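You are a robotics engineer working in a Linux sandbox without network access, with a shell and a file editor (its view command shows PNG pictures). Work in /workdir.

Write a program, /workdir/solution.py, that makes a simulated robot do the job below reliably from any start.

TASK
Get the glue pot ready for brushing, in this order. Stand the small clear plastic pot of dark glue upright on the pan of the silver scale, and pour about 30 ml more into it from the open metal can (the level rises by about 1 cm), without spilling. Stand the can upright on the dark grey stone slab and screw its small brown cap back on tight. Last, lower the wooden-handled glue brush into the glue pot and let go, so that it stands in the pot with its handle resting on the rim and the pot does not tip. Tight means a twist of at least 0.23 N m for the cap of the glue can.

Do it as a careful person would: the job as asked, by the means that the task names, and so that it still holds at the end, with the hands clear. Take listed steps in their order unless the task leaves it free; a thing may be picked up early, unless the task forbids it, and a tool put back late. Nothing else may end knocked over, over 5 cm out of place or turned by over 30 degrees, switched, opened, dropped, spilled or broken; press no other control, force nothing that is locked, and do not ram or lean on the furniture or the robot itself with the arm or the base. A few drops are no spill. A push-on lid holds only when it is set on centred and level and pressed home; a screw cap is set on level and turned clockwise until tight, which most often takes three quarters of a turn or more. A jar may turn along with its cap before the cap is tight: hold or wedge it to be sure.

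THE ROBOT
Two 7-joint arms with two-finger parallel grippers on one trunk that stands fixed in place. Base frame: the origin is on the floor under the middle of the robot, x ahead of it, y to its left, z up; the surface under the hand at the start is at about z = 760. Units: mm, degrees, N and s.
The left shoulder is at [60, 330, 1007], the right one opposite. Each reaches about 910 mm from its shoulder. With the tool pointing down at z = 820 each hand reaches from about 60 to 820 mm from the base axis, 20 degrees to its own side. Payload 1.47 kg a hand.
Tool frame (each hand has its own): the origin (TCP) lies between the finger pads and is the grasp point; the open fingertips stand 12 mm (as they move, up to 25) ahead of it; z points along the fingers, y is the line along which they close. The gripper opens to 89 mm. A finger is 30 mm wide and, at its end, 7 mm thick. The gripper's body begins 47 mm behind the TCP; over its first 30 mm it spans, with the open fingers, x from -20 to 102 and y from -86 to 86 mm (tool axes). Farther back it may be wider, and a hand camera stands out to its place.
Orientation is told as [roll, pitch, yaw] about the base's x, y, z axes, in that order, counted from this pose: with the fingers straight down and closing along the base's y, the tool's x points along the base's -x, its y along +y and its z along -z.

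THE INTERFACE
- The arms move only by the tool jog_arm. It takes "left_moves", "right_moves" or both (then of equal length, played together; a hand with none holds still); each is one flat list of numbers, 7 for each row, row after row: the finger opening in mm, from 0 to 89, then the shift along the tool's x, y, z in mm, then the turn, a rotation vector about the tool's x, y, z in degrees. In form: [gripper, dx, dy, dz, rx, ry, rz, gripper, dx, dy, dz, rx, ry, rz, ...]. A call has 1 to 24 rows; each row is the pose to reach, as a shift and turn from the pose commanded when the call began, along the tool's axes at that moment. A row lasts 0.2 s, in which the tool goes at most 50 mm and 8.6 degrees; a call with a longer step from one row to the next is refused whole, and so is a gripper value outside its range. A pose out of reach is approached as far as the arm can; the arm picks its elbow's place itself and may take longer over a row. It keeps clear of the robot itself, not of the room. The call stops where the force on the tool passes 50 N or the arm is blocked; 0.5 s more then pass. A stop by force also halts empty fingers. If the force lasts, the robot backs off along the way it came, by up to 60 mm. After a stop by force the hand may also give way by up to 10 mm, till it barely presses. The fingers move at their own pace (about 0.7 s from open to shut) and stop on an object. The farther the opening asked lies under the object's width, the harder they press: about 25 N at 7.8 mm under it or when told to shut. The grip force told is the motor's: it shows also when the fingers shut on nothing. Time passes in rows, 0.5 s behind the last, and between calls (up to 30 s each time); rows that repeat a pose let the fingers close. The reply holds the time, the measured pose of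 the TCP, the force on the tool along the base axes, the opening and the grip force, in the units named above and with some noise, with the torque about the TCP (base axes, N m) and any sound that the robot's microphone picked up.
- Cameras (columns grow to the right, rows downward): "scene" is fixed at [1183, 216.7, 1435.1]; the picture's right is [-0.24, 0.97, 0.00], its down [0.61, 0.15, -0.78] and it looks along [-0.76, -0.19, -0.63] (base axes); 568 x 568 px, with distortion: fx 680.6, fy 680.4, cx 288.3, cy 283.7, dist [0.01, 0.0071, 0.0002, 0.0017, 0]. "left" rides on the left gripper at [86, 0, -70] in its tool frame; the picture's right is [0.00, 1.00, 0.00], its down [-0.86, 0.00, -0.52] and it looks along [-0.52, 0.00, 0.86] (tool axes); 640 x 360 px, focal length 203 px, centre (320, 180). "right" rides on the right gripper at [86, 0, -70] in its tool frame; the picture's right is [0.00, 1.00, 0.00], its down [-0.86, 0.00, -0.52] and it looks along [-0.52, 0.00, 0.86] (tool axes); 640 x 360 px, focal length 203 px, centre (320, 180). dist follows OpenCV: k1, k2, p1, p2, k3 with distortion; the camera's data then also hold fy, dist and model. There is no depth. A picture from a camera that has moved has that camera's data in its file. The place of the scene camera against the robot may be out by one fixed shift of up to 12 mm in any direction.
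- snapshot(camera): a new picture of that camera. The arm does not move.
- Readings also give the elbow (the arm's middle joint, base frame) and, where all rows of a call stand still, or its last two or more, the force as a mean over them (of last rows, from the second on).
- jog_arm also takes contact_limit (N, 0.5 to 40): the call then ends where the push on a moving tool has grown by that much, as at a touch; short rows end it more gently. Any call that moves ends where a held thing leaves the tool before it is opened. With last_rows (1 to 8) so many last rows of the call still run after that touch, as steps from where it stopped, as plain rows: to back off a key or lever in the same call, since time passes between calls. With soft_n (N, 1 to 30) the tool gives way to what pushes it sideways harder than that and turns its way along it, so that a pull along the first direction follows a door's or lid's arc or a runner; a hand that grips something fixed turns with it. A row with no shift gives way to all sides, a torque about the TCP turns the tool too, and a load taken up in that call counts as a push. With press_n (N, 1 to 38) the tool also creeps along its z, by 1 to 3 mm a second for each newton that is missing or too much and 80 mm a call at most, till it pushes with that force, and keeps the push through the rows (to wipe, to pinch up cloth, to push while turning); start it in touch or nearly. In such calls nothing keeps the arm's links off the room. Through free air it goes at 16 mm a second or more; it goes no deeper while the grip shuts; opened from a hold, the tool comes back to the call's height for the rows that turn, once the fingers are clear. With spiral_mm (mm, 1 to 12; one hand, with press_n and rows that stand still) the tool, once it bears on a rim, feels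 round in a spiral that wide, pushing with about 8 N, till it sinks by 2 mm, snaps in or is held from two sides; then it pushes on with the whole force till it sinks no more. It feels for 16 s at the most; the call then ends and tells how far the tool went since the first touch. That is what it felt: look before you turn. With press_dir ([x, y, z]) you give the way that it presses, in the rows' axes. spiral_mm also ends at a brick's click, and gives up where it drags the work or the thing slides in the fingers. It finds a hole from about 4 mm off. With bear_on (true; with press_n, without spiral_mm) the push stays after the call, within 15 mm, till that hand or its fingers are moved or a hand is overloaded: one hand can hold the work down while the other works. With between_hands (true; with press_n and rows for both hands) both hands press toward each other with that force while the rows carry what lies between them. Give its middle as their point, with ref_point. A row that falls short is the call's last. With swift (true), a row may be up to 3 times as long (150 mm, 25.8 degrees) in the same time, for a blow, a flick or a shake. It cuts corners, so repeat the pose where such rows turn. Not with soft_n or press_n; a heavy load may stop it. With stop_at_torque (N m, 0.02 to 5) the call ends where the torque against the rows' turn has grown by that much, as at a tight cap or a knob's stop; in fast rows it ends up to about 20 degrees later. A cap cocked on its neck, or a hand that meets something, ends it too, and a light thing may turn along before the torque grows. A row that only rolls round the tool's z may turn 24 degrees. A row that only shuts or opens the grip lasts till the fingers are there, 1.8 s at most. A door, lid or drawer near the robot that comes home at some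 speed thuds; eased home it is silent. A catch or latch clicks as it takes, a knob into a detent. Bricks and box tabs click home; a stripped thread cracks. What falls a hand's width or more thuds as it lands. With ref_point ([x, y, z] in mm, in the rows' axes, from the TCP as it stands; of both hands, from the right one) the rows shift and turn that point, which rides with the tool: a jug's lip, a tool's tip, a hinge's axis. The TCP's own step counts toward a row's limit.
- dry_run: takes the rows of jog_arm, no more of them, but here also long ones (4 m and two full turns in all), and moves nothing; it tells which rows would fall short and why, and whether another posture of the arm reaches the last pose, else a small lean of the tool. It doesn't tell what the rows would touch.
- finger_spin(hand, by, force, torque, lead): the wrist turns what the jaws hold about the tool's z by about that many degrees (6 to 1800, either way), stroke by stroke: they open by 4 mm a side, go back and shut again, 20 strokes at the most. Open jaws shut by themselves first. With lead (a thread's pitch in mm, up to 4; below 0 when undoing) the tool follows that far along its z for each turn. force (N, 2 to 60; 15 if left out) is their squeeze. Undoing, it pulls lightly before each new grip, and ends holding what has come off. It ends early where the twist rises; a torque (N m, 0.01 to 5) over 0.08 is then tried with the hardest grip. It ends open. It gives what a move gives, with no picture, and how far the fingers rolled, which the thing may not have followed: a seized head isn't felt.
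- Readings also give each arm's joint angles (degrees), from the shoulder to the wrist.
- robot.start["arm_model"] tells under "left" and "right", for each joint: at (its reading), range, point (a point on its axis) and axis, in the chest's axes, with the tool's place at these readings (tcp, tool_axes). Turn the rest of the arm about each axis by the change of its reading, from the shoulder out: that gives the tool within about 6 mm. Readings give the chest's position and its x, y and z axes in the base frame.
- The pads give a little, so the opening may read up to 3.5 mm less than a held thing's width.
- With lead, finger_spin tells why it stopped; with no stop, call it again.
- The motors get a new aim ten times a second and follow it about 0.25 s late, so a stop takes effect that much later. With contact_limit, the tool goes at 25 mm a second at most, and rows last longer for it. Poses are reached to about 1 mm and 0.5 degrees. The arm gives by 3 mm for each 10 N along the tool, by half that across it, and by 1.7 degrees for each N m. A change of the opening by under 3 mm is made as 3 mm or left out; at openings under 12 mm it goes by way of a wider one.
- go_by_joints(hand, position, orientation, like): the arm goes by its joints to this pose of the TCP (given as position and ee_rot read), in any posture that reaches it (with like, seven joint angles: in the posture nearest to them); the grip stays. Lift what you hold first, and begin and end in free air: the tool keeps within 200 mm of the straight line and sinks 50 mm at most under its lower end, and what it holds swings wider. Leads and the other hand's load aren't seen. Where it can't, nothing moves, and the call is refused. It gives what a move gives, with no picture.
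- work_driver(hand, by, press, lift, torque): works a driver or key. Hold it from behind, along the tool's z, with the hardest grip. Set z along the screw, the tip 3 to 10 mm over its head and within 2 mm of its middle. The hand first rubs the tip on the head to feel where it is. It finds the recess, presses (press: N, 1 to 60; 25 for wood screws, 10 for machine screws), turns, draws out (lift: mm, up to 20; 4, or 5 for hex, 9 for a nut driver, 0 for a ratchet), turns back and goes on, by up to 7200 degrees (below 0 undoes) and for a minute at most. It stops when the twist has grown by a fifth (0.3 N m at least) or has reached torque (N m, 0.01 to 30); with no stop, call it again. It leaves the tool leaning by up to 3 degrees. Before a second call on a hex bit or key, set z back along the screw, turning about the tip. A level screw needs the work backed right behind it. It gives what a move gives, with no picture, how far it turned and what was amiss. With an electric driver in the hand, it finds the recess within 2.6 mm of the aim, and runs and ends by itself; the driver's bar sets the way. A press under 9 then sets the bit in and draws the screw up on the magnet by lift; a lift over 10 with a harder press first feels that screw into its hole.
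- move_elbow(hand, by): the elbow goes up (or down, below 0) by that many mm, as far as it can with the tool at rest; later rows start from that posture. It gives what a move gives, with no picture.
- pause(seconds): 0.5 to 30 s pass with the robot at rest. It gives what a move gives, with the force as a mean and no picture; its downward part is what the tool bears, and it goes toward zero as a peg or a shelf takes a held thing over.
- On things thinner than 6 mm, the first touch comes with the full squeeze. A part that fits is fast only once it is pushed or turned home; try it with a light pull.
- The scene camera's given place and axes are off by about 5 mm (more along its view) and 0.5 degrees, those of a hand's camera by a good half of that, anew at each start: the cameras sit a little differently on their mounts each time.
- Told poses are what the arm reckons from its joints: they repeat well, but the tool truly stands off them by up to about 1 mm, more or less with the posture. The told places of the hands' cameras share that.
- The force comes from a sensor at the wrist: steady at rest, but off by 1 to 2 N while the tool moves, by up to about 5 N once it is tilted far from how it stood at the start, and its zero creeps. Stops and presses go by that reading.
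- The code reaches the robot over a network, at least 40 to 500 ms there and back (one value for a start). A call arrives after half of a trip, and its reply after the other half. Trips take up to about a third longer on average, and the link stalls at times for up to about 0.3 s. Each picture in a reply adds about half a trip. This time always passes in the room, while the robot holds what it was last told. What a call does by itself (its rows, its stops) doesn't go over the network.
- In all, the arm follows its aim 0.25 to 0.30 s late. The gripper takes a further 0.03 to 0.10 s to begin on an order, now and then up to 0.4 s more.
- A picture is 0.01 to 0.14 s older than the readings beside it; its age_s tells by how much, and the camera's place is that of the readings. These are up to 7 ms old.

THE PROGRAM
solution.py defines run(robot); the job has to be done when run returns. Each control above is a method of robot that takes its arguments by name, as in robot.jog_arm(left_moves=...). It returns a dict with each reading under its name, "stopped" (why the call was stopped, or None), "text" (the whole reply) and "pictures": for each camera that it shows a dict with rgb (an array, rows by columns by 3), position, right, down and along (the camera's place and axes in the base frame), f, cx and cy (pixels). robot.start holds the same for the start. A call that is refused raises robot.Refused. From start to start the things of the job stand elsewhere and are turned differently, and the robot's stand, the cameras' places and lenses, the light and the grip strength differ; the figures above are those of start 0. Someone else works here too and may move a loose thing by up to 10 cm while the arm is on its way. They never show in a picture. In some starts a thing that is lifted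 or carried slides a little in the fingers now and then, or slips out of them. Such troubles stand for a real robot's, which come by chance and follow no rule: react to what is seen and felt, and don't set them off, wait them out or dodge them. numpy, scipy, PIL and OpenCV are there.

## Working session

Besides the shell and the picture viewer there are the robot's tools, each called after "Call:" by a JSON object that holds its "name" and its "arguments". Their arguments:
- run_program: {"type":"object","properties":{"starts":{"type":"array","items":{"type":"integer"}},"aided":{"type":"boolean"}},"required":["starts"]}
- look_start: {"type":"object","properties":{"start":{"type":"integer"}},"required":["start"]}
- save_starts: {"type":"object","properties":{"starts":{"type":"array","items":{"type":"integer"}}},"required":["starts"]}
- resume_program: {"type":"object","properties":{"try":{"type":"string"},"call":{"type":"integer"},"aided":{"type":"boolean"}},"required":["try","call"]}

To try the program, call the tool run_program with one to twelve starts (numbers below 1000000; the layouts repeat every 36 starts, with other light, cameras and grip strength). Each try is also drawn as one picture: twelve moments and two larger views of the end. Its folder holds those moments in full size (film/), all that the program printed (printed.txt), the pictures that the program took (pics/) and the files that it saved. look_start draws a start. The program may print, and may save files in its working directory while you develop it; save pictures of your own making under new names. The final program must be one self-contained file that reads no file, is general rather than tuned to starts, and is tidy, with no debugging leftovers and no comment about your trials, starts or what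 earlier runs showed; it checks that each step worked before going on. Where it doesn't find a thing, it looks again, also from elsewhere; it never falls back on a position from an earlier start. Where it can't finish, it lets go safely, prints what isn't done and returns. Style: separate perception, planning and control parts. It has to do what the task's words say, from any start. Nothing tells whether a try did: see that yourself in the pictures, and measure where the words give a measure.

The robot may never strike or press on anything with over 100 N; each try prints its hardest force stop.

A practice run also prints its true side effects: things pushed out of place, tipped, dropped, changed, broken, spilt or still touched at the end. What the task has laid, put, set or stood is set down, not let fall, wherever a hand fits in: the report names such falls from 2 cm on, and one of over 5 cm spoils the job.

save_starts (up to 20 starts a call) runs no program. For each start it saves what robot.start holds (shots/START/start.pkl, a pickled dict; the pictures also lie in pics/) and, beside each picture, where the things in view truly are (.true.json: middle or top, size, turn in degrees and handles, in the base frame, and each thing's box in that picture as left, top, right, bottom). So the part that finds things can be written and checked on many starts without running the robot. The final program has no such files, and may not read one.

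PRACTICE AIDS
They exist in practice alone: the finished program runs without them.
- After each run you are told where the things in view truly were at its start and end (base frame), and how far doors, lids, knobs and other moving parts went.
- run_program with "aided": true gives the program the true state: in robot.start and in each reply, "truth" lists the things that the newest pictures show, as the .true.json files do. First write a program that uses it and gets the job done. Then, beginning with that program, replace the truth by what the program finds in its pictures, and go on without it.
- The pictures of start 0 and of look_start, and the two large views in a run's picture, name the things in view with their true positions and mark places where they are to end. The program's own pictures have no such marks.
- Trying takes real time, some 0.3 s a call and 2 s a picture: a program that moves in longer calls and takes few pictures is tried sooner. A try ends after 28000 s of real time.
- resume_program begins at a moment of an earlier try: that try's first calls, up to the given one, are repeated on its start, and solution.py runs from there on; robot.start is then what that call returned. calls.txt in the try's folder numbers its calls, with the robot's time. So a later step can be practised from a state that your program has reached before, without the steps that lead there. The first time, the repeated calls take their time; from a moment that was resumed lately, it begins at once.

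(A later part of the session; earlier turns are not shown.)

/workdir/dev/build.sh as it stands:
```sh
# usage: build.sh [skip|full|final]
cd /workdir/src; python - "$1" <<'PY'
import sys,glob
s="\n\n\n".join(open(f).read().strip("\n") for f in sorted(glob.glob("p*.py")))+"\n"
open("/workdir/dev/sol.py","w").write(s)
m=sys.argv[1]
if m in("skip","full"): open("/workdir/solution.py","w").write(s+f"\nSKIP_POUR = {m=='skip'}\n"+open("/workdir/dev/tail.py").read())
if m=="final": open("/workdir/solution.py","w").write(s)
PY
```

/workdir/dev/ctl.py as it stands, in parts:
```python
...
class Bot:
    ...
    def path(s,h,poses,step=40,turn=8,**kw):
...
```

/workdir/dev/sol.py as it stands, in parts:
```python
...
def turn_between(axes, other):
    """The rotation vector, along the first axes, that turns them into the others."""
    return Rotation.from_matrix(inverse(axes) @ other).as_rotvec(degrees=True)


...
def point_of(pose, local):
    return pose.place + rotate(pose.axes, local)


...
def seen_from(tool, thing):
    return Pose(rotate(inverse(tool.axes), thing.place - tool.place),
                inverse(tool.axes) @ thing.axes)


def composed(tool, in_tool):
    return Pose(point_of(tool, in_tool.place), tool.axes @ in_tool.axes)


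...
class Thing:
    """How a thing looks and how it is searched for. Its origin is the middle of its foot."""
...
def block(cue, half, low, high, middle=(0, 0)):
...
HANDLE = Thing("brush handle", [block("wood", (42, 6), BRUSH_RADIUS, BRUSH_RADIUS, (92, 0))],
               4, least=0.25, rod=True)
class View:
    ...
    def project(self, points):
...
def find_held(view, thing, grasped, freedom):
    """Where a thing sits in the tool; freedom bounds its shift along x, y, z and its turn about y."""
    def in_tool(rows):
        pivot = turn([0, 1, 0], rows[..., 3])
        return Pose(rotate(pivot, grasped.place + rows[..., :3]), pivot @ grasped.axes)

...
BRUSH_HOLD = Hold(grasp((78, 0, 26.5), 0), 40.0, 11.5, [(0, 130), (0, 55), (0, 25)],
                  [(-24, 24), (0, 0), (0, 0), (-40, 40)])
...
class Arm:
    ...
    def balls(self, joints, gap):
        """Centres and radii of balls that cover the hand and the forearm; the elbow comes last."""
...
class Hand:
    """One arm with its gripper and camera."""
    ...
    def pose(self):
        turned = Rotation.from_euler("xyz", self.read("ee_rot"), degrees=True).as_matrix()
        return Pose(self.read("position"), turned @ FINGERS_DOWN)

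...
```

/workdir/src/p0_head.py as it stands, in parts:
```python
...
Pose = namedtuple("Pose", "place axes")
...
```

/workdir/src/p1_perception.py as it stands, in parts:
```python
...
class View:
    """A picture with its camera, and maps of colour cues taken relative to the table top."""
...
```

View /workdir/runs/015_start0/film.png

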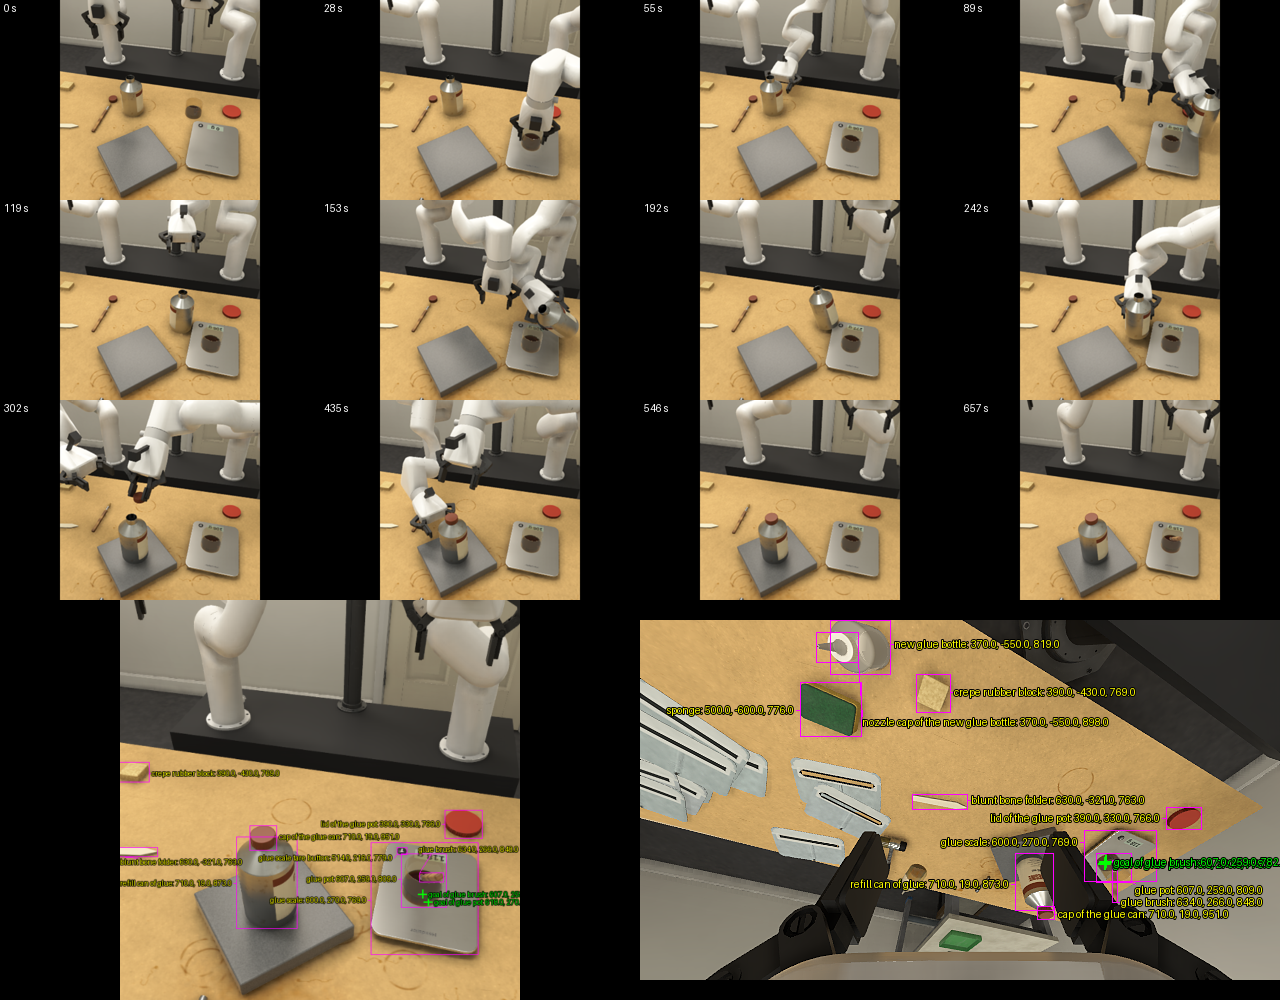

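```bash
cd /workdir; cat > dev/vw.py <<'E'
import sys,pickle,cv2,numpy as np
sys.path.insert(0,'/workdir/dev')
def load(run,n):
    import sol
    d=pickle.load(open(f'/workdir/runs/{run}/v{n:03d}.pkl','rb'))
    pic=dict(d['pic']); pic['rgb']=cv2.imdecode(pic['rgb'],1)
    return sol.View(pic,sol.Pose(*d['tool']),d['gap'],d['mount']),d
def sheet(ims,out,cols=2):
    ims=list(ims)
    while len(ims)%cols: ims.append(np.zeros_like(ims[0]))
    cv2.imwrite(out,np.vstack([np.hstack(ims[i:i+cols]) for i in range(0,len(ims),cols)])[...,::-1])
if __name__=='__main__':
    run=sys.argv[1]
    ims=[]
    for n in sys.argv[2:]:
        d=pickle.load(open(f'/workdir/runs/{run}/v{int(n):03d}.pkl','rb')); im=cv2.imdecode(d['pic']['rgb'],1).copy()
        cv2.putText(im,n,(5,20),0,0.7,(255,0,255),2); ims.append(im)
    sheet(ims,'/tmp/s.png')
E
python dev/vw.py 015_start0 101 100 273 322 349 353; sed -n 330,492p runs/015_start0/printed.txt | cut -c1-190 | grep -v "L7[679]. w\(None\|120\)" | grep -A22 "STEP stand_brush" | tail -52
```

```text
  302 t539 jog r [ 569.6 -179.1 1050.3] q[ 54  14 -44  90  10  80   7] F[ 0.5 -0.2  0.3] Tz 0.01,0.0 gap 88.8/0.1   
   route enter room 49 q[-92 -56  52  97  51 109 150]
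  305 t543 go_ l [ 479.6  250.7 1159.9] q[-90 -54  53  98  49 107 151] F[ 0.4 -0.5  0.2] Tz 0.0,-0.01 gap 88.8/0.0   
   route enter room 47 q[  69   69 -141  111   51  123   92]
--
STEP stand_brush real 1178
   route enter room 49 q[-82 -48  36 118  32  97 131]
  309 t555 go_ l [ 379.5  421.2 1139.3] q[-84 -48  36 118  34  98 130] F[ 0.  -0.3 -0.2] Tz -0.01,0.0 gap 88.8/0.0   
   route leave room 47 q[ 60  19 -53  87  15  81   3]
  310 t559 go_ r [ 579.4 -175.8 1050.2] q[ 58  18 -50  87  14  81   3] F[ 0.6 -0.3  0. ] Tz -0.01,-0.01 gap 88.8/0.0   
  311 t560 jog r [ 579.4 -176.  1049.9] q[ 58  18 -50  87  14  81   3] F[ 0.6 -0.5  0.2] Tz -0.01,0.0 gap 40.3/0.1   
  312 t562 jog r [ 579.3 -176.2  916.6] q[ 57  22 -46 104  18  61   1] F[ 0.6 -0.2  0.9] Tz -0.02,0.01 gap 40.3/0.0   
   v313 n1 L760 w48 brush at [ 547.  -178.5  765.5] err [-5.  -0.5  0.5] true tilt 90 yaw 93.0 az 4 score 0.44
  314 t564 jog r [ 576.7 -177.4  841.1] q[ 55  28 -43 110  24  51  -4] F[ 0.6 -0.3  0.2] Tz -0.01,0.0 gap 40.3/0.2   
   v315 n1 L760 w48 brush at [ 546.7 -178.3  765.5] err [-5.3 -0.3  0.5] true tilt 90 yaw 93.0 az 5 score 0.50
  316 t566 jog r [ 575.9 -176.8  811. ] q[ 53  31 -40 111  27  48  -6] F[ 0.7 -0.3  0.1] Tz -0.01,-0.01 gap 40.3/0.1   
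  317 t568 jog r [ 576.  -177.   786.1] q[ 52  34 -38 111  29  45  -8] F[ 0.6 -0.1  0.1] Tz -0.01,0.0 gap 40.3/0.1 {'contact_limit': 5}  
  318 t569 jog r [ 575.6 -176.6  786.2] q[ 52  34 -38 111  29  45  -7] F[ 0.5 -0.2  0.5] Tz -0.01,0.0 gap 11.8/24.7   
  319 t571 jog r [ 576.1 -176.2  811.2] q[ 53  31 -40 111  26  47  -6] F[ 0.4 -0.3  0.2] Tz -0.01,-0.01 gap 11.8/24.9   
  320 t574 jog r [ 578.6 -175.7 1050.1] q[ 58  18 -49  88  13  81   4] F[ 0.3 -0.5  0. ] Tz -0.01,-0.01 gap 11.8/25.0   
  321 t578 jog r [ 555.2  223.1 1097.5] q[ 84  27 -41  97  -7   4  27] F[1.2 0.3 1.4] Tz -0.01,0.04 gap 11.8/24.9   
   v322 HELD brush at [ 553.   221.4 1069.1] err [-7.  -6.6  2.1] true tilt 150 yaw 125.0 moved [-9.8 -0.   0. ] pivot [-0. 23.  0.] score 0.12
Setback: the brush doesn't show in the fingers.
  323 t584 jog r [ 578.8 -175.6 1049.6] q[ 58  17 -49  88  13  81   4] F[0.  0.2 0.1] Tz -0.01,-0.01 gap 11.8/25.2   
  324 t587 jog r [ 576.1 -176.5  811.1] q[ 54  31 -41 111  27  48  -7] F[ 0.5 -0.3  0.3] Tz 0.0,0.0 gap 11.8/25.0   
  325 t589 jog r [ 577.  -176.4  786.1] q[ 52  34 -38 111  29  45  -8] F[0.8 0.  1. ] Tz 0.0,0.0 gap 11.8/24.8 {'contact_limit': 4} stopped in row 9 (right hand): the force on the tool chang
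  326 t591 jog r [ 575.9 -176.6  786.1] q[ 52  34 -38 111  29  45  -8] F[ 0.4 -0.2  0.4] Tz 0.0,-0.01 gap 40.0/0.0   
  327 t592 jog r [ 575.9 -176.4  856.4] q[ 55  26 -43 109  22  53  -3] F[ 0.3 -0.3  0. ] Tz 0.0,-0.01 gap 40.0/0.0   
--
STEP stand_brush real 1262
   route enter room 49 q[-81 -47  36 118  32  97 132]
  336 t610 go_ l [ 380.2  419.5 1140.5] q[-79 -46  35 118  31  96 133] F[ 0.2 -0.5 -0.1] Tz -0.01,0.0 gap 88.8/0.1   
   route leave room 47 q[ 58  19 -51  87  15  81   1]
  337 t613 go_ r [ 580.5 -174.  1050.5] q[ 57  18 -48  87  14  81   1] F[ 0.5 -0.2  0.1] Tz -0.01,-0.01 gap 88.8/0.0   
  338 t615 jog r [ 580.4 -173.8 1050.4] q[ 57  18 -48  87  14  81   1] F[ 0.2 -0.1  0.1] Tz -0.01,-0.01 gap 40.0/0.1   
  339 t617 jog r [ 580.4 -174.4  915.7] q[ 55  22 -44 104  18  61  -1] F[ 0.5 -0.9  0. ] Tz -0.01,-0.01 gap 40.0/0.1   
   v340 n1 L760 w48 brush at [ 547.8 -179.   765.5] err [-5.2 -1.   0.5] true tilt 90 yaw 95.0 az 6 score 0.43
  341 t619 jog r [ 576.4 -176.5  840.5] q[ 54  28 -42 109  24  52  -5] F[ 0.5 -0.3  0.3] Tz -0.01,0.0 gap 40.0/0.1   
   v342 n1 L760 w48 brush at [ 547.4 -179.1  765.5] err [-5.6 -1.1  0.5] true tilt 90 yaw 95.0 az 5 score 0.44
  343 t621 jog r [ 576.2 -177.1  811.2] q[ 53  31 -40 110  26  48  -6] F[ 0.7 -0.4  0.3] Tz -0.01,0.0 gap 40.0/0.1   
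  344 t622 jog r [ 576.4 -176.7  785.8] q[ 51  34 -38 111  28  45  -8] F[ 0.4 -0.4  0.4] Tz -0.01,0.01 gap 40.0/0.2 {'contact_limit': 5}  
  345 t624 jog r [ 576.4 -176.5  785.8] q[ 51  34 -38 111  28  45  -8] F[ 0.2 -0.4  0.4] Tz -0.01,0.0 gap 11.8/24.4   
  346 t626 jog r [ 575.8 -176.7  810.9] q[ 52  31 -39 111  26  48  -6] F[-0.1 -0.7  0.5] Tz -0.01,-0.01 gap 11.8/25.1   
  347 t628 jog r [ 580.5 -173.7 1049.8] q[ 55  17 -46  87  12  81   2] F[ 0.5 -0.4  0.2] Tz -0.01,-0.01 gap 11.8/25.2   
  348 t633 jog r [ 555.9  222.7 1097.4] q[ 82  26 -40  97 -10   4  30] F[1.3 1.3 1.3] Tz 0.0,-0.05 gap 11.8/25.1   
   v349 HELD brush at [ 556.3  222.9 1071.5] err [-4.7 -6.1  4.5] true tilt 151 yaw 124.0 moved [-13.8  -0.    0. ] pivot [-0. 23.  0.] score 0.27
   route leave room 6 q[ 34  62   9  70 -23 -38  38]
  352 t637 jog r [659.8 250.  978.8] q[ 36  62   6  70 -23 -38  40] F[0.6 1.  1.7] Tz 0.0,-0.02 gap 11.8/24.9   
   v353 HELD brush at [662.6 271.6 956.8] err [-1.4 -3.4 -1.2] true tilt 152 yaw 140.0 moved [-6.2 -0.   0. ] pivot [-0.   1.1  0. ] score 0.63
  354 t639 jog r [664.2 250.6 947.2] q[  6  76  62  65 -65   6  32] F[0.6 0.7 1.3] Tz -0.01,0.03 gap 11.8/24.8   
  355 t643 jog r [642.6 246.8 878.3] q[ 10  75  47  68 -69  -7  43] F[ 0.1 -0.3  3.5] Tz -0.01,0.07 gap 11.8/24.7 {'contact_limit': 3}  
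  356 t644 jog r [642.6 246.8 877.1] q[ 10  75  47  68 -69  -7  43] F[0.6 0.5 1.7] Tz 0.0,0.04 gap 40.0/0.0   
```

View /tmp/s.png

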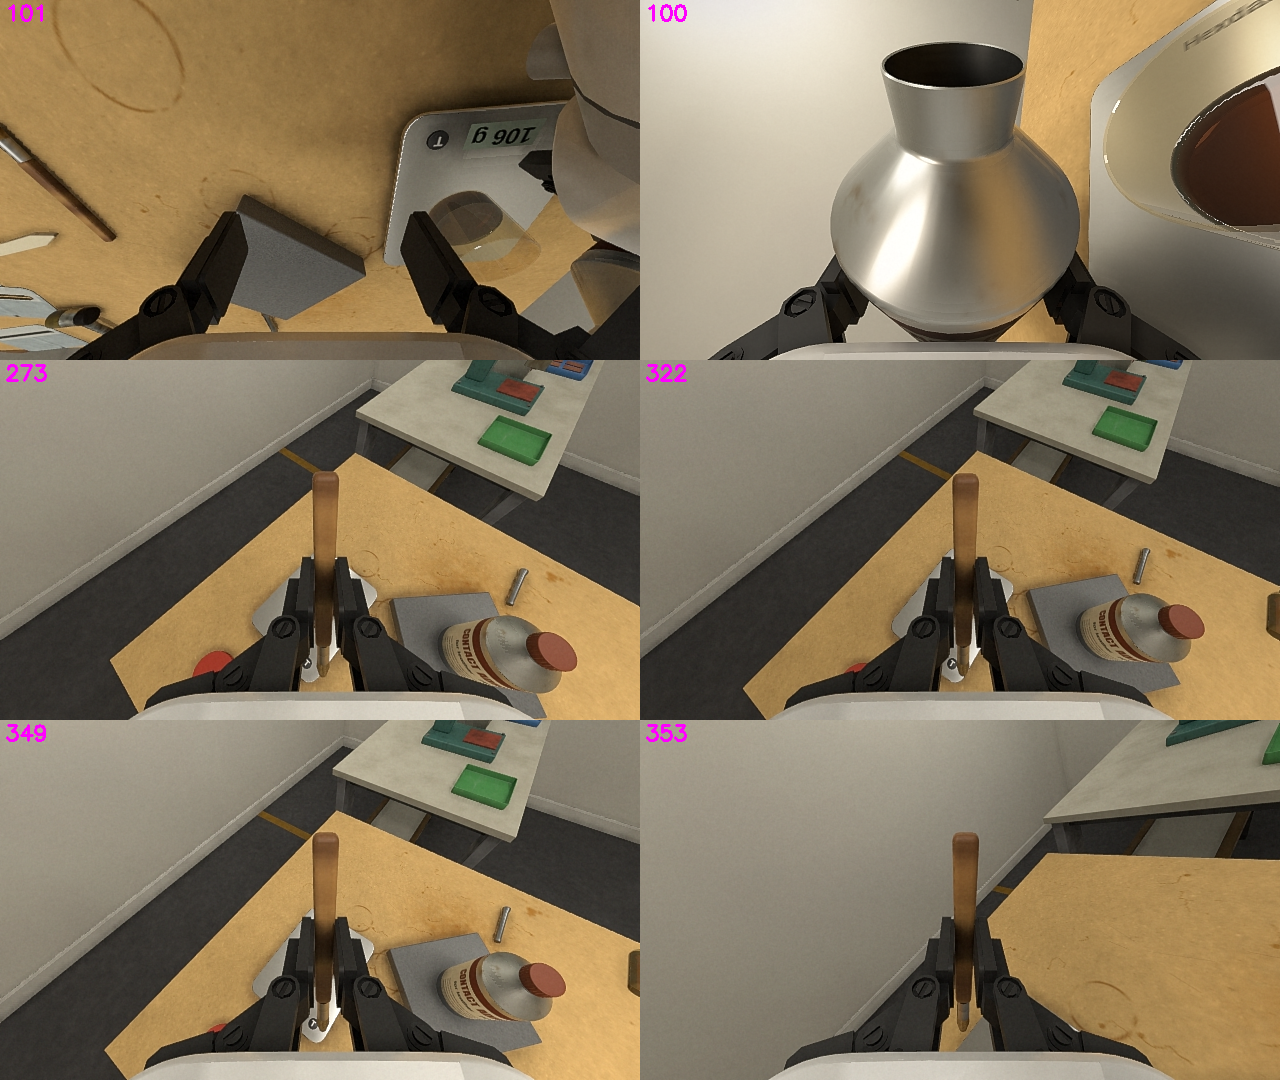

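```bash
cd /workdir; grep -n "" runs/015_start0/printed.txt | sed -n 335,420p | cut -c1-260 | grep -v "L7[679]. w\(None\|120\)"; python - <<'E'
import sys; sys.path.insert(0,'/workdir/dev')
import numpy as np; np.set_printoptions(precision=2,suppress=True,linewidth=200)
from vw import load
for n in (273,353):
    v,d=load('015_start0',n)
    print(n); print(v.rgb[150,306:345:2].T); print(v.cues['wood'][150,306:345:2])
E
```

```text
335:  257 t448 go_ r [ 389.7 -370.6 1140.2] q[-103   58  138  114  -38  107 -170] F[-0.2  0.5  0.5] Tz 0.0,-0.01 gap 88.8/0.0   
341:   v259 n4 L790 w40 capped can at [710.2  19.2 873. ] err [0.2 0.2 0. ] true tilt 0 yaw -103.0 az 0 score 0.84
342:STEP stand_brush real 1023
345:   route enter room 49 q[-84 -48  36 118  33  98 130]
346:  260 t459 go_ l [ 379.5  421.1 1139.8] q[-84 -48  36 118  33  98 130] F[ 0.4 -0.3  0.2] Tz 0.01,0.0 gap 88.8/0.0   
347:   route leave room 45 q[ 51  14 -40  89   9  80  10]
348:  261 t465 go_ r [ 573.6 -179.5 1050.4] q[ 48  14 -37  89   8  80  10] F[ 0.6 -0.3  0.4] Tz 0.0,0.0 gap 88.8/0.0   
349:  262 t466 jog r [ 573.7 -179.4 1050.5] q[ 48  14 -37  89   8  80  10] F[ 0.7 -0.2  0.3] Tz 0.0,-0.01 gap 39.6/0.1   
350:  263 t468 jog r [ 574.5 -179.6  916.2] q[ 47  18 -34 106  12  59   8] F[ 0.7 -0.2  0.7] Tz 0.0,0.0 gap 39.6/0.0   
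351:   v264 n1 L760 w48 brush at [ 540.3 -180.   765.5] err [-4.7 -0.   0.5] true tilt 90 yaw 90.0 az 2 score 0.46
352:  265 t470 jog r [ 569.1 -179.6  841.7] q[ 47  24 -33 112  17  50   2] F[ 0.7 -0.6  0.1] Tz 0.01,0.0 gap 39.6/0.0   
353:   v266 n1 L760 w48 brush at [ 539.1 -180.4  765.5] err [-5.9 -0.4  0.5] true tilt 90 yaw 90.0 az 1 score 0.45
354:  267 t472 jog r [ 567.8 -179.8  811.2] q[ 46  27 -32 113  20  45   2] F[ 0.4 -0.1  0.5] Tz 0.01,0.0 gap 39.6/0.0   
355:  268 t474 jog r [ 567.7 -180.1  785.9] q[ 44  30 -30 114  22  42   0] F[ 0.3 -0.1  0.5] Tz 0.0,-0.01 gap 39.6/0.0 {'contact_limit': 5}  
356:  269 t475 jog r [ 567.6 -180.1  786. ] q[ 44  30 -30 114  22  42   0] F[ 0.3 -0.2  0.5] Tz 0.0,-0.01 gap 11.8/25.2   
357:  270 t477 jog r [ 568.2 -179.4  811.6] q[ 45  27 -31 113  19  45   2] F[ 0.4 -0.4  0.1] Tz 0.01,0.0 gap 11.8/24.3   
358:  271 t480 jog r [ 573.4 -179.5 1049.5] q[ 50  14 -38  90   9  80  10] F[0.2 0.1 0.1] Tz 0.0,0.0 gap 11.8/24.9   
359:  272 t484 jog r [ 560.   219.  1096.8] q[ 67  23 -22  98  -2   1  12] F[0.7 0.7 1.3] Tz 0.0,-0.01 gap 11.8/25.1   
360:   v273 HELD brush at [ 567.3  225.5 1076.7] err [2.3 1.5 8.7] true tilt 150 yaw 131.0 moved [-21.3  -0.    0. ] pivot [-0.  13.7  0. ] score 0.06
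361:Setback: the brush doesn't show in the fingers.
362:  274 t489 jog r [ 573.5 -179.  1049.5] q[ 50  14 -38  89   9  80  10] F[0.4 0.1 0.3] Tz 0.0,0.0 gap 11.8/25.0   
363:  275 t493 jog r [ 568.1 -180.9  810.9] q[ 46  27 -32 113  20  45   2] F[ 0.8 -0.2  0.4] Tz 0.01,-0.01 gap 11.8/25.0   
364:  276 t495 jog r [ 568.2 -180.   786.6] q[ 45  30 -30 113  22  43   0] F[ 1.  -0.3  1.1] Tz 0.01,-0.01 gap 11.8/25.3 {'contact_limit': 4} stopped in row 9 (right hand): the force on the tool changed by as much as was asked; the commanded pose now l 
365:  277 t496 jog r [ 567.9 -179.9  786.6] q[ 45  30 -30 113  22  43   0] F[ 0.4 -0.4  0.5] Tz 0.01,-0.01 gap 40.0/0.1   
366:  278 t498 jog r [ 566.8 -180.   856.3] q[ 47  22 -33 112  15  51   4] F[ 0.5 -0.1  0.1] Tz 0.01,0.0 gap 40.0/0.1   
367:  279 t500 jog r [ 567.  -179.4 1049.4] q[ 47  12 -34  91   7  80  10] F[ 1.  -0.2  0.8] Tz 0.0,-0.01 gap 40.0/0.0   
368:  280 t502 jog r [ 567.2 -179.5 1049.6] q[ 47  12 -34  91   7  80  10] F[ 0.6 -0.3  0.4] Tz 0.0,-0.01 gap 88.8/0.0   
369:   route enter room 49 q[-92 -56  52  97  51 109 150]
370:  283 t504 go_ l [ 480.6  249.6 1159.9] q[-90 -54  53  98  49 107 151] F[ 0.1 -0.2 -0.2] Tz -0.02,-0.01 gap 88.8/0.1   
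371:   route enter room 47 q[  92   53 -139  114   38  107  107]
372:  284 t508 go_ r [ 389.5 -369.7 1140.7] q[  89   54 -139  113   40  108  106] F[ 0.6 -0.2  0. ] Tz 0.0,0.0 gap 88.8/0.0   
378:   v286 n4 L790 w40 capped can at [708.   21.1 873. ] err [-2.   2.1  0. ] true tilt 0 yaw -103.0 az 0 score 0.84
379:STEP stand_brush real 1121
383:   route enter room 49 q[-82 -47  36 118  32  97 131]
384:  287 t516 go_ l [ 379.7  420.2 1139.8] q[-79 -46  35 118  31  96 133] F[ 0.4 -0.5  0.3] Tz 0.0,0.0 gap 88.8/0.1   
385:   route leave room 47 q[ 54  14 -44  90  10  80   7]
386:  288 t520 go_ r [ 571.5 -177.6 1050.3] q[ 56  15 -46  90  11  80   6] F[ 0.4 -0.4  0.5] Tz 0.0,-0.01 gap 88.8/0.1   
387:  289 t521 jog r [ 571.7 -177.9 1050.3] q[ 56  15 -46  90  11  80   7] F[ 0.6 -0.4  0.3] Tz -0.01,-0.01 gap 39.6/0.1   
388:  290 t523 jog r [ 571.8 -178.7  915.8] q[ 54  19 -42 107  15  60   4] F[ 0.5 -0.7  0.2] Tz 0.0,0.0 gap 39.6/0.1   
389:   v291 n1 L760 w48 brush at [ 539.  -180.5  765.5] err [-5.  -0.5  0.5] true tilt 90 yaw 91.0 az 2 score 0.43
390:  292 t525 jog r [ 568.6 -180.5  841.6] q[ 53  26 -40 112  22  50  -1] F[ 0.5 -0.1  0.6] Tz 0.0,0.0 gap 39.6/0.1   
391:   v293 n1 L760 w48 brush at [ 538.7 -179.6  765.5] err [-5.3  0.4  0.5] true tilt 90 yaw 91.0 az 3 score 0.49
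392:  294 t527 jog r [ 567.4 -179.   810.9] q[ 51  29 -38 113  24  47  -3] F[0.4 0.2 0.3] Tz 0.0,-0.01 gap 39.6/0.2   
393:  295 t528 jog r [ 567.5 -178.9  786.4] q[ 50  32 -36 113  26  44  -5] F[ 0.7 -0.3  0.3] Tz 0.0,-0.01 gap 39.6/0.0 {'contact_limit': 5}  
394:  296 t530 jog r [ 567.3 -179.   786.1] q[ 50  32 -36 113  26  44  -5] F[ 0.4 -0.3  0.5] Tz 0.0,-0.01 gap 11.8/24.7   
395:  297 t532 jog r [ 566.8 -179.2  811. ] q[ 51  29 -37 113  24  46  -3] F[ 0.3 -0.1  0.1] Tz 0.0,-0.01 gap 11.8/24.5   
396:  298 t534 jog r [ 569.9 -179.2  954.8] q[ 56  17 -44 103  13  65   5] F[ 0.7 -0.1  0. ] Tz 0.0,-0.01 gap 0.0/20.4  stopped in row 7 (right hand): the held thing left the tool; the commanded pose is now the measured one 
397:Setback: the brush has left the fingers.
398:  299 t535 jog r [ 570.1 -179.2  955.1] q[ 56  17 -44 103  13  65   5] F[ 0.6 -0.2  0.2] Tz 0.0,-0.01 gap 24.8/0.0   
399:  300 t536 jog r [ 569.9 -179.1 1025.1] q[ 55  14 -44  94  10  76   7] F[ 0.5 -0.2  0.3] Tz 0.0,-0.01 gap 24.8/0.0   
400:  301 t537 jog r [ 569.7 -179.3 1049.9] q[ 54  14 -44  90  10  80   7] F[ 0.5 -0.3  0.3] Tz 0.0,0.0 gap 24.8/0.1   
401:  302 t539 jog r [ 569.6 -179.1 1050.3] q[ 54  14 -44  90  10  80   7] F[ 0.5 -0.2  0.3] Tz 0.01,0.0 gap 88.8/0.1   
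402:   route enter room 49 q[-92 -56  52  97  51 109 150]
403:  305 t543 go_ l [ 479.6  250.7 1159.9] q[-90 -54  53  98  49 107 151] F[ 0.4 -0.5  0.2] Tz 0.0,-0.01 gap 88.8/0.0   
404:   route enter room 47 q[  69   69 -141  111   51  123   92]
405:  306 t546 go_ r [ 389.1 -369.8 1140.4] q[  70   69 -141  111   50  123   93] F[ 0.6 -0.3  0.7] Tz 0.0,0.0 gap 88.8/0.0   
410:   v308 n4 L790 w40 capped can at [707.9  20.8 873. ] err [-2.1  1.8  0. ] true tilt 0 yaw -103.0 az 0 score 0.84
411:STEP stand_brush real 1178
415:   route enter room 49 q[-82 -48  36 118  32  97 131]
416:  309 t555 go_ l [ 379.5  421.2 1139.3] q[-84 -48  36 118  34  98 130] F[ 0.  -0.3 -0.2] Tz -0.01,0.0 gap 88.8/0.0   
417:   route leave room 47 q[ 60  19 -53  87  15  81   3]
418:  310 t559 go_ r [ 579.4 -175.8 1050.2] q[ 58  18 -50  87  14  81   3] F[ 0.6 -0.3  0. ] Tz -0.01,-0.01 gap 88.8/0.0   
419:  311 t560 jog r [ 579.4 -176.  1049.9] q[ 58  18 -50  87  14  81   3] F[ 0.6 -0.5  0.2] Tz -0.01,0.0 gap 40.3/0.1   
420:  312 t562 jog r [ 579.3 -176.2  916.6] q[ 57  22 -46 104  18  61   1] F[ 0.6 -0.2  0.9] Tz -0.02,0.01 gap 40.3/0.0   
273
[[191. 186. 195. 193. 117. 148. 151. 153. 152. 157. 156. 155. 155. 156. 159. 151. 203. 195. 194. 191.]
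 [151. 148. 156. 161.  80. 106. 107. 108. 110. 112. 113. 111. 110. 111. 113. 108. 164. 155. 155. 152.]
 [ 93.  87.  97. 107.  40.  62.  60.  61.  61.  64.  65.  65.  64.  64.  61.  58. 107.  95.  95.  93.]]
[0.03 0.   0.   0.   0.93 0.65 0.62 0.62 0.51 0.57 0.52 0.6  0.62 0.59 0.49 0.53 0.   0.   0.   0.  ]
353
[[135. 136. 132. 146. 112. 131. 123. 121. 120. 123. 121. 119. 121. 117. 112.  87. 139. 122. 123. 125.]
 [127. 129. 125. 131.  77.  92.  86.  85.  82.  84.  83.  81.  85.  80.  78.  60. 128. 116. 117. 118.]
 [113. 114. 110. 107.  39.  52.  48.  46.  45.  46.  46.  43.  46.  43.  43.  31. 110. 102. 102. 106.]]
[0.   0.   0.   0.01 0.88 0.74 0.82 0.78 0.91 0.88 0.9  0.9  0.78 0.92 0.93 1.   0.   0.   0.   0.  ]
```

```bash
cd /workdir; sh dev/build.sh skip; cat > dev/cl.py <<'E'
import sys,pickle; sys.path.insert(0,'/workdir/dev')
import numpy as np; np.set_printoptions(precision=1,suppress=True,linewidth=200)
from sol import *
st=pickle.load(open('/workdir/shots/0/start.pkl','rb'))
L,R=(Hand(None,s,dict(st)) for s in('left','right'))
print(L.arm.low,L.arm.high)
names=['tip']*4+['knuckle']*2+['link']*2+['body']*2+['body2']*2+['back','cam','w140','w185','wr','wr','fa1','fa2','fa3','elbow']
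def d(ql,gl,qr,gr):
    a,ra=L.arm.balls(np.array([ql],float),gl); b,rb=R.arm.balls(np.array([qr],float),gr)
    D=np.linalg.norm(a[0][:,None]-b[0],axis=-1)-ra[:,None]-rb
    o=np.argsort(D.ravel())[:4]
    print([(names[i//len(rb)],names[i%len(rb)],round(D.ravel()[i])) for i in o])
d([50,13,-27,142,-107,63,116],85,[65,30,-20,96,-2,45,-131],88.8)
d([-16,21,41,142,-113,86,94],85,[43,34,3,83,-6,60,-126],88.8)
d([-14,23,40,142,-113,90,85],85,[43,35,3,84,-6,58,-126],88.8)
d([-19,19,44,142,-113,81,107],85,[43,35,3,84,-6,58,-126],88.8)
d([-35,58,96,99,-93,66,61],88.8,[133,-55,-99,106,56,17,-118],88.8)
d([-35,58,96,99,-93,66,61],88.8,[118,-52,-94,114,55,23,-115],88.8)
d([-34,78,93,91,-85,51,11],36,[38,46,-19,100,148,57,-150],85)
d([-32,84,98,84,-76,57,-11],36,[150,-83,-107,92,54,12,-139],85)
d([-27,70,92,92,-105,67,60],36,[150,-83,-107,92,54,12,-139],85)
E
python dev/cl.py; grep -n "fell short\|fall short\|short" runs/0*/printed.txt | grep -v 015_ | head
```

```text
[-175. -116. -175.   -3. -175.  -95. -175.] [175. 118. 175. 181. 175. 178. 175.]
[('w140', 'link', -1), ('wr', 'w185', 4), ('wr', 'w140', 5), ('w185', 'link', 13)]
[('wr', 'cam', -3), ('cam', 'link', 17), ('cam', 'knuckle', 30), ('w140', 'knuckle', 36)]
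[('wr', 'cam', -4), ('cam', 'link', 16), ('cam', 'knuckle', 22), ('w185', 'cam', 34)]
[('wr', 'cam', 14), ('cam', 'link', 14), ('w185', 'cam', 20), ('w140', 'link', 24)]
[('tip', 'tip', 5), ('knuckle', 'tip', 8), ('tip', 'tip', 12), ('tip', 'tip', 13)]
[('link', 'tip', 61), ('knuckle', 'tip', 62), ('knuckle', 'tip', 67), ('link', 'tip', 72)]
[('tip', 'cam', 23), ('tip', 'cam', 24), ('knuckle', 'cam', 27), ('link', 'cam', 37)]
[('tip', 'cam', 33), ('tip', 'cam', 39), ('knuckle', 'cam', 55), ('tip', 'cam', 70)]
[('tip', 'cam', 34), ('knuckle', 'cam', 38), ('tip', 'cam', 43), ('link', 'cam', 45)]
runs/003_start0/printed.txt:45:left hand would fall short: row 1 (row 1: joint 1 at its end (1 is at the shoulder); short by 289.0 mm and 0.0 degrees; no clear posture reaches the last pose from here)
```

View /workdir/runs/015_start0/film/05_153s.png

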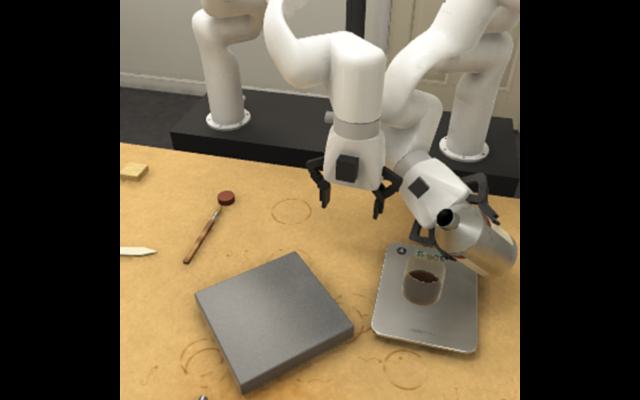

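```bash
cd /workdir; cat dev/tq1.py | head -40; python - <<'E'
import json,numpy as np
for s in range(36):
    import glob
    T={}
    for f in sorted(glob.glob(f'/workdir/shots/{s}/pics/*.true.json')):
        t=json.load(open(f)); t=t if isinstance(t,list) else t['things']
        for x in t: T[x['name']+('_top' if 'top' in x else '')]=x
    g=lambda n:(T[n].get('centre') or T[n].get('top'))[:2] if n in T else None
    print(s,'pan',g('glue scale pan_top'),T['glue scale pan_top'].get('yaw'),'pot',g('glue pot'),'can',g('refill can of glue'),'cap',g('cap of the glue can'),'slab',g('granite slab_top'),'brush',g('glue brush'),T.get('glue brush',{}).get('yaw'))
E
```

```text
from tp3 import *
import sol
np.set_printoptions(precision=0)
def setup(s):
    d=L(f'/workdir/shots/{s}/start.pkl'); T=truths(s); chest=Pose(np.array(d['chest position']),np.array(d['chest axes']).T)
    A={h:Arm(d['arm_model'][h],chest) for h in('left','right')}; Q={h:np.array(d[h+'_joint angles']) for h in A}
    b=Bench(); P=lambda k: standing([*T[k][0][:2],T[k][1]],TABLE); b.pot,b.can,b.scale,b.slab=P('glue pot'),P('can'),P('scale'),P('slab')
    return A,Q,b,P
def sim(s,verbose):
    A,Q,b,P=setup(s); G={'left':89,'right':89}; out=f'{s:2d}'
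    def R(h):
        o='left' if h=='right' else 'right'; c,r=A[o].balls(Q[o][None],G[o]); return Reach(A[h],Q[h],(c[0],r))
    def rep(n,h,f,at,extra=lambda r:''):
        nonlocal out
        t0=time.time()
        try: r=f()
        except Setback: out+=f' |{n} FAIL'; raise
        rt=r if isinstance(r,Route) else r[0]; Q[h]=rt.postures[at]; w,m=best_route.last; out+=f' |{n} {w:3.0f}/{m:2.0f}'
        if verbose: print(n,round(w),round(m),list(rt.postures.values())[0],Q[h],extra(r),round(time.time()-t0,1))
        return r
    az=lambda p: round(float(azimuth_of(p.axes[:,2])))
    try:
        rep('L','left',lambda:plan_rest(R('left'),b,LOOKOUTS['left'][0]),'enter'); rep('R','right',lambda:plan_rest(R('right'),b,LOOKOUTS['right'][0]),'enter')
        rep('pot','left',lambda:plan_pot(R('left'),b),'leave',lambda r:(azimuth_of(-r.way['take'].axes[:,0]),azimuth_of(-r.way['put'].axes[:,0]))); b.pot=Pose(pot_spot(b),np.eye(3)); spot=can_spot(b,A['left'],A['right'])
        r,paz=rep('can','left',lambda:plan_can(R('left'),b,spot),'pour 2',lambda r:(az(r[0].way['take']),r[1]))
        rep('read','right',lambda:plan_reading(R('right'),b),'look',lambda r:(r.way['look'].place-point_of(b.scale,DISPLAY_MIDDLE),azimuth_of(-r.way['look'].axes[:,0])))
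        Q['right']=A['right'].solve(LOOKOUTS['right'][0],Q['right'][None],30)[0][0]; Q['left']=r.postures['rise']
        rep('set','left',lambda:plan_setting(R('left'),b,spot,CAN_GRASP),'leave',lambda r:az(r.way['put'])); b.can=Pose(spot,np.eye(3))
        rep('L','left',lambda:plan_rest(R('left'),b,LOOKOUTS['left'][0]),'enter'); b.brush=P('brush'); mid=Pose(point_of(b.brush,[49,0,0]),b.brush.axes); br=b.brush; b.brush=mid
        r,_=rep('cap','left',lambda:plan_cap(R('left'),b,P('cap').place),'hover',lambda r:(az(r[0].way['take']),az(r[0].way['begin']),np.degrees(np.arccos(-r[0].way['take'].axes[2,2])))); G['left']=37
        rep('brace','right',lambda:plan_brace(R('right'),b),'enter',lambda r:az(r.way['take'])); Q['left']=r.postures['leave']; G['left']=89
        rep('R','right',lambda:plan_rest(R('right'),b,LOOKOUTS['right'][0]),'enter'); rep('L','left',lambda:plan_rest(R('left'),b,LOOKOUTS['left'][0]),'enter'); b.brush=br
        Q['left']=A['left'].solve(Pose(vector(380,420,1140),tool_axes(0,8,180)),Q['left'][None],30)[0][0]
        r=rep('brush','right',lambda:plan_brush(R('right'),b),'show',lambda r:az(r.way['show'])); G['right']=12
        rep('view','left',lambda:plan_side_view(R('left'),b,r.way['show']),'enter',lambda r:r.way['enter'].place)
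        rep('dip','right',lambda:plan_dip(R('right'),b,BRUSH_GRASP),'leave',lambda r:(az(r.way['put']),azimuth_of(r.way['put'].axes[:,0])))
    except Setback: pass
    print(out,flush=True)
for s in eval(sys.argv[1]): sim(s,len(sys.argv)>2)
0 pan [618.0, 270.0] -90.0 pot [437.0, 177.0] can [471.0, -72.0] cap [430.0, -180.0] slab [711.0, 21.0] brush [545.0, -180.0] 90.0
1 pan [668.0, 220.0] -90.0 pot [477.0, 114.0] can [559.0, -71.0] cap [480.0, -230.0] slab [774.0, -73.0] brush [595.0, -230.0] 90.0
2 pan [618.0, 220.0] -90.0 pot [414.0, 140.0] can [513.0, -82.0] cap [430.0, -230.0] slab [714.0, -55.0] brush [545.0, -230.0] 90.0
3 pan [668.0, 220.0] -90.0 pot [466.0, 172.0] can [507.0, -25.0] cap [480.0, -230.0] slab [768.0, -46.0] brush [595.0, -230.0] 90.0
4 pan [668.0, 270.0] -90.0 pot [464.0, 141.0] can [501.0, -90.0] cap [480.0, -180.0] slab [746.0, -19.0] brush [595.0, -180.0] 90.0
5 pan [668.0, 220.0] -90.0 pot [484.0, 170.0] can [520.0, -49.0] cap [480.0, -230.0] slab [710.0, -22.0] brush [595.0, -230.0] 90.0
6 pan [618.0, 220.0] -90.0 pot [406.0, 62.0] can [520.0, -117.0] cap [430.0, -230.0] slab [711.0, -23.0] brush [545.0, -230.0] 90.0
7 pan [668.0, 220.0] -90.0 pot [461.0, 87.0] can [497.0, -50.0] cap [480.0, -230.0] slab [745.0, -26.0] brush [595.0, -230.0] 90.0
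8 pan [668.0, 220.0] -90.0 pot [467.0, 115.0] can [546.0, -26.0] cap [480.0, -230.0] slab [776.0, -31.0] brush [595.0, -230.0] 90.0
9 pan [668.0, 170.0] -90.0 pot [472.0, 63.0] can [516.0, -193.0] cap [480.0, -280.0] slab [743.0, -108.0] brush [595.0, -280.0] 90.0
10 pan [718.0, 270.0] -90.0 pot [586.0, 106.0] can [607.0, -117.0] cap [530.0, -180.0] slab [843.0, -29.0] brush [645.0, -180.0] 90.0
11 pan [718.0, 270.0] -90.0 pot [581.0, 47.0] can [600.0, -85.0] cap [530.0, -180.0] slab [816.0, 19.0] brush [645.0, -180.0] 90.0
12 pan [568.0, 220.0] -90.0 pot [443.0, 23.0] can [474.0, -116.0] cap [380.0, -230.0] slab [848.0, 78.0] brush [495.0, -230.0] 90.0
13 pan [618.0, 170.0] -90.0 pot [410.0, 35.0] can [512.0, -67.0] cap [430.0, -280.0] slab [859.0, -1.0] brush [545.0, -280.0] 90.0
14 pan [718.0, 270.0] -90.0 pot [531.0, 227.0] can [587.0, 33.0] cap [530.0, -180.0] slab [827.0, 11.0] brush [645.0, -180.0] 90.0
15 pan [668.0, 220.0] -90.0 pot [476.0, 154.0] can [503.0, -1.0] cap [480.0, -230.0] slab [697.0, -103.0] brush [595.0, -230.0] 90.0
16 pan [668.0, 170.0] -90.0 pot [478.0, 122.0] can [520.0, -150.0] cap [480.0, -280.0] slab [682.0, -77.0] brush [595.0, -280.0] 90.0
17 pan [618.0, 220.0] -90.0 pot [411.0, 168.0] can [488.0, -36.0] cap [430.0, -230.0] slab [686.0, -77.0] brush [545.0, -230.0] 90.0
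18 pan [618.0, 270.0] -90.0 pot [455.0, 119.0] can [475.0, 2.0] cap [430.0, -180.0] slab [651.0, 39.0] brush [545.0, -180.0] 90.0
19 pan [668.0, 220.0] -90.0 pot [482.0, 17.0] can [569.0, -112.0] cap [480.0, -230.0] slab [908.0, 77.0] brush [595.0, -230.0] 90.0
20 pan [668.0, 170.0] -90.0 pot [498.0, -16.0] can [520.0, -150.0] cap [480.0, -280.0] slab [715.0, -75.0] brush [595.0, -280.0] 90.0
21 pan [668.0, 220.0] -90.0 pot [551.0, 78.0] can [570.0, -95.0] cap [480.0, -230.0] slab [779.0, -9.0] brush [595.0, -230.0] 90.0
22 pan [618.0, 220.0] -90.0 pot [423.0, 56.0] can [496.0, -71.0] cap [430.0, -230.0] slab [699.0, -14.0] brush [545.0, -230.0] 90.0
23 pan [668.0, 170.0] -90.0 pot [480.0, 68.0] can [505.0, -59.0] cap [480.0, -280.0] slab [769.0, -135.0] brush [595.0, -280.0] 90.0
24 pan [568.0, 220.0] -90.0 pot [359.0, 122.0] can [500.0, -33.0] cap [380.0, -230.0] slab [829.0, 113.0] brush [495.0, -230.0] 90.0
25 pan [668.0, 220.0] -90.0 pot [456.0, 55.0] can [557.0, -104.0] cap [480.0, -230.0] slab [744.0, -10.0] brush [595.0, -230.0] 90.0
26 pan [718.0, 220.0] -90.0 pot [545.0, 48.0] can [570.0, -100.0] cap [530.0, -230.0] slab [766.0, 14.0] brush [645.0, -230.0] 90.0
27 pan [718.0, 170.0] -90.0 pot [517.0, 7.0] can [576.0, -117.0] cap [530.0, -280.0] slab [777.0, -122.0] brush [645.0, -280.0] 90.0
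28 pan [668.0, 220.0] -90.0 pot [499.0, 31.0] can [539.0, -99.0] cap [480.0, -230.0] slab [784.0, -78.0] brush [595.0, -230.0] 90.0
29 pan [668.0, 220.0] -90.0 pot [470.0, 15.0] can [571.0, -113.0] cap [480.0, -230.0] slab [777.0, -56.0] brush [595.0, -230.0] 90.0
30 pan [618.0, 220.0] -90.0 pot [413.0, 148.0] can [488.0, -45.0] cap [430.0, -230.0] slab [712.0, -19.0] brush [545.0, -230.0] 90.0
31 pan [618.0, 220.0] -90.0 pot [406.0, 147.0] can [484.0, -26.0] cap [430.0, -230.0] slab [717.0, -59.0] brush [545.0, -230.0] 90.0
32 pan [718.0, 220.0] -90.0 pot [566.0, 81.0] can [589.0, -49.0] cap [530.0, -230.0] slab [823.0, -3.0] brush [645.0, -230.0] 90.0
33 pan [668.0, 170.0] -90.0 pot [464.0, 116.0] can [498.0, -84.0] cap [480.0, -280.0] slab [734.0, -128.0] brush [595.0, -280.0] 90.0
34 pan [718.0, 220.0] -90.0 pot [517.0, 35.0] can [559.0, -88.0] cap [530.0, -230.0] slab [768.0, -23.0] brush [645.0, -230.0] 90.0
35 pan [618.0, 270.0] -90.0 pot [414.0, 160.0] can [467.0, -22.0] cap [430.0, -180.0] slab [677.0, 34.0] brush [545.0, -180.0] 90.0
```

```bash
cd /workdir; cat > dev/tb.py <<'E'
import sys; sys.path.insert(0,'/workdir/dev')
import numpy as np; np.set_printoptions(precision=1,suppress=True,linewidth=200)
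from vw import *
from sol import *
ims=[]
for n in (273,322,349,353):
    v,d=load('015_start0',n); t=d['truth']['glue brush']
    tr=seen_from(v.tool,Pose(np.array(t['centre'],float),np.eye(3))).place
    print(n,'true mid in tool',tr,'nominal',point_of(BRUSH_HOLD.in_tool,[49,0,5.5]))
    for name,th in [('H',HANDLE),('W',Thing('w',[block('wood',(61,6),5.5,5.5,(73,0))],4,rod=True)),('W5.7',Thing('w',[block('wood',(61,5.7),5.5,5.5,(73,0))],4,rod=True)),('E',Thing('w',[block('wood',(24,6),5.5,5.5,(110,0))],4,rod=True))]:
        r=find_held(v,th,BRUSH_HOLD.in_tool,BRUSH_HOLD.freedom)
        print('   ',name,point_of(r.pose,[49,0,5.5]),turn_between(BRUSH_HOLD.in_tool.axes,r.pose.axes),round(r.score,2))
    im=v.picture['rgb'].copy(); im[np.isnan(v.cues['wood'])]//=2
    im=cv2.resize(im[90:340,260:390],None,fx=3,fy=3,interpolation=cv2.INTER_NEAREST)
    P=composed(v.tool,BRUSH_HOLD.in_tool)
    for x in (-36,-12,12,50,78,100,134):
        for y in(-6,6):
            p=(v.project(point_of(P,[x,y,5.5]))+0.5-[260,90])*3; cv2.circle(im,tuple(np.int32(p)),2,(0,255,0),-1)
    ims.append(im)
sheet(ims,'/tmp/s.png',4)
E
python dev/tb.py
```

```text
273 true mid in tool [-21.4  -0.4  20.5] nominal [-29.  -0.  21.]
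    H [-21.9  -0.   20.9] [-0.   0.2  0. ] 0.62
    W [-22.1  -0.   19.1] [-0.   5.2  0. ] 0.54
    W5.7 [-22.2  -0.   19.1] [-0.   5.2  0. ] 0.54
    E [-22.7  -0.   19.8] [-0.   3.2  0. ] 0.65
322 true mid in tool [-23.   -1.5  21.1] nominal [-29.  -0.  21.]
    H [-24.6  -0.   17.4] [-0.   8.8  0. ] 0.66
    W [-20.8  -0.   12.8] [-0.  27.6  0. ] 0.51
    W5.7 [-20.9  -0.   12.8] [-0.  27.3  0. ] 0.5
    E [-23.5  -0.   19.9] [-0.   2.8  0. ] 0.67
349 true mid in tool [-22.4  -2.4  22. ] nominal [-29.  -0.  21.]
    H [-23.9  -0.   19.2] [-0.   4.3  0. ] 0.65
    W [-22.5  -0.   13.7] [-0.  21.6  0. ] 0.62
    W5.7 [-22.   -0.   13.4] [-0.  23.3  0. ] 0.55
    E [-22.9  -0.   21. ] [ 0.  -0.1  0. ] 0.66
353 true mid in tool [-22.3  -1.5  24. ] nominal [-29.  -0.  21.]
    H [-23.8  -0.   19.7] [-0.   3.1  0. ] 0.75
    W [-23.6  -0.   20.3] [-0.   1.7  0. ] 0.71
    W5.7 [-12.2  -0.   19. ] [-0.  11.2  0. ] 0.68
    E [-23.3  -0.   20.9] [-0.   0.1  0. ] 0.81
```

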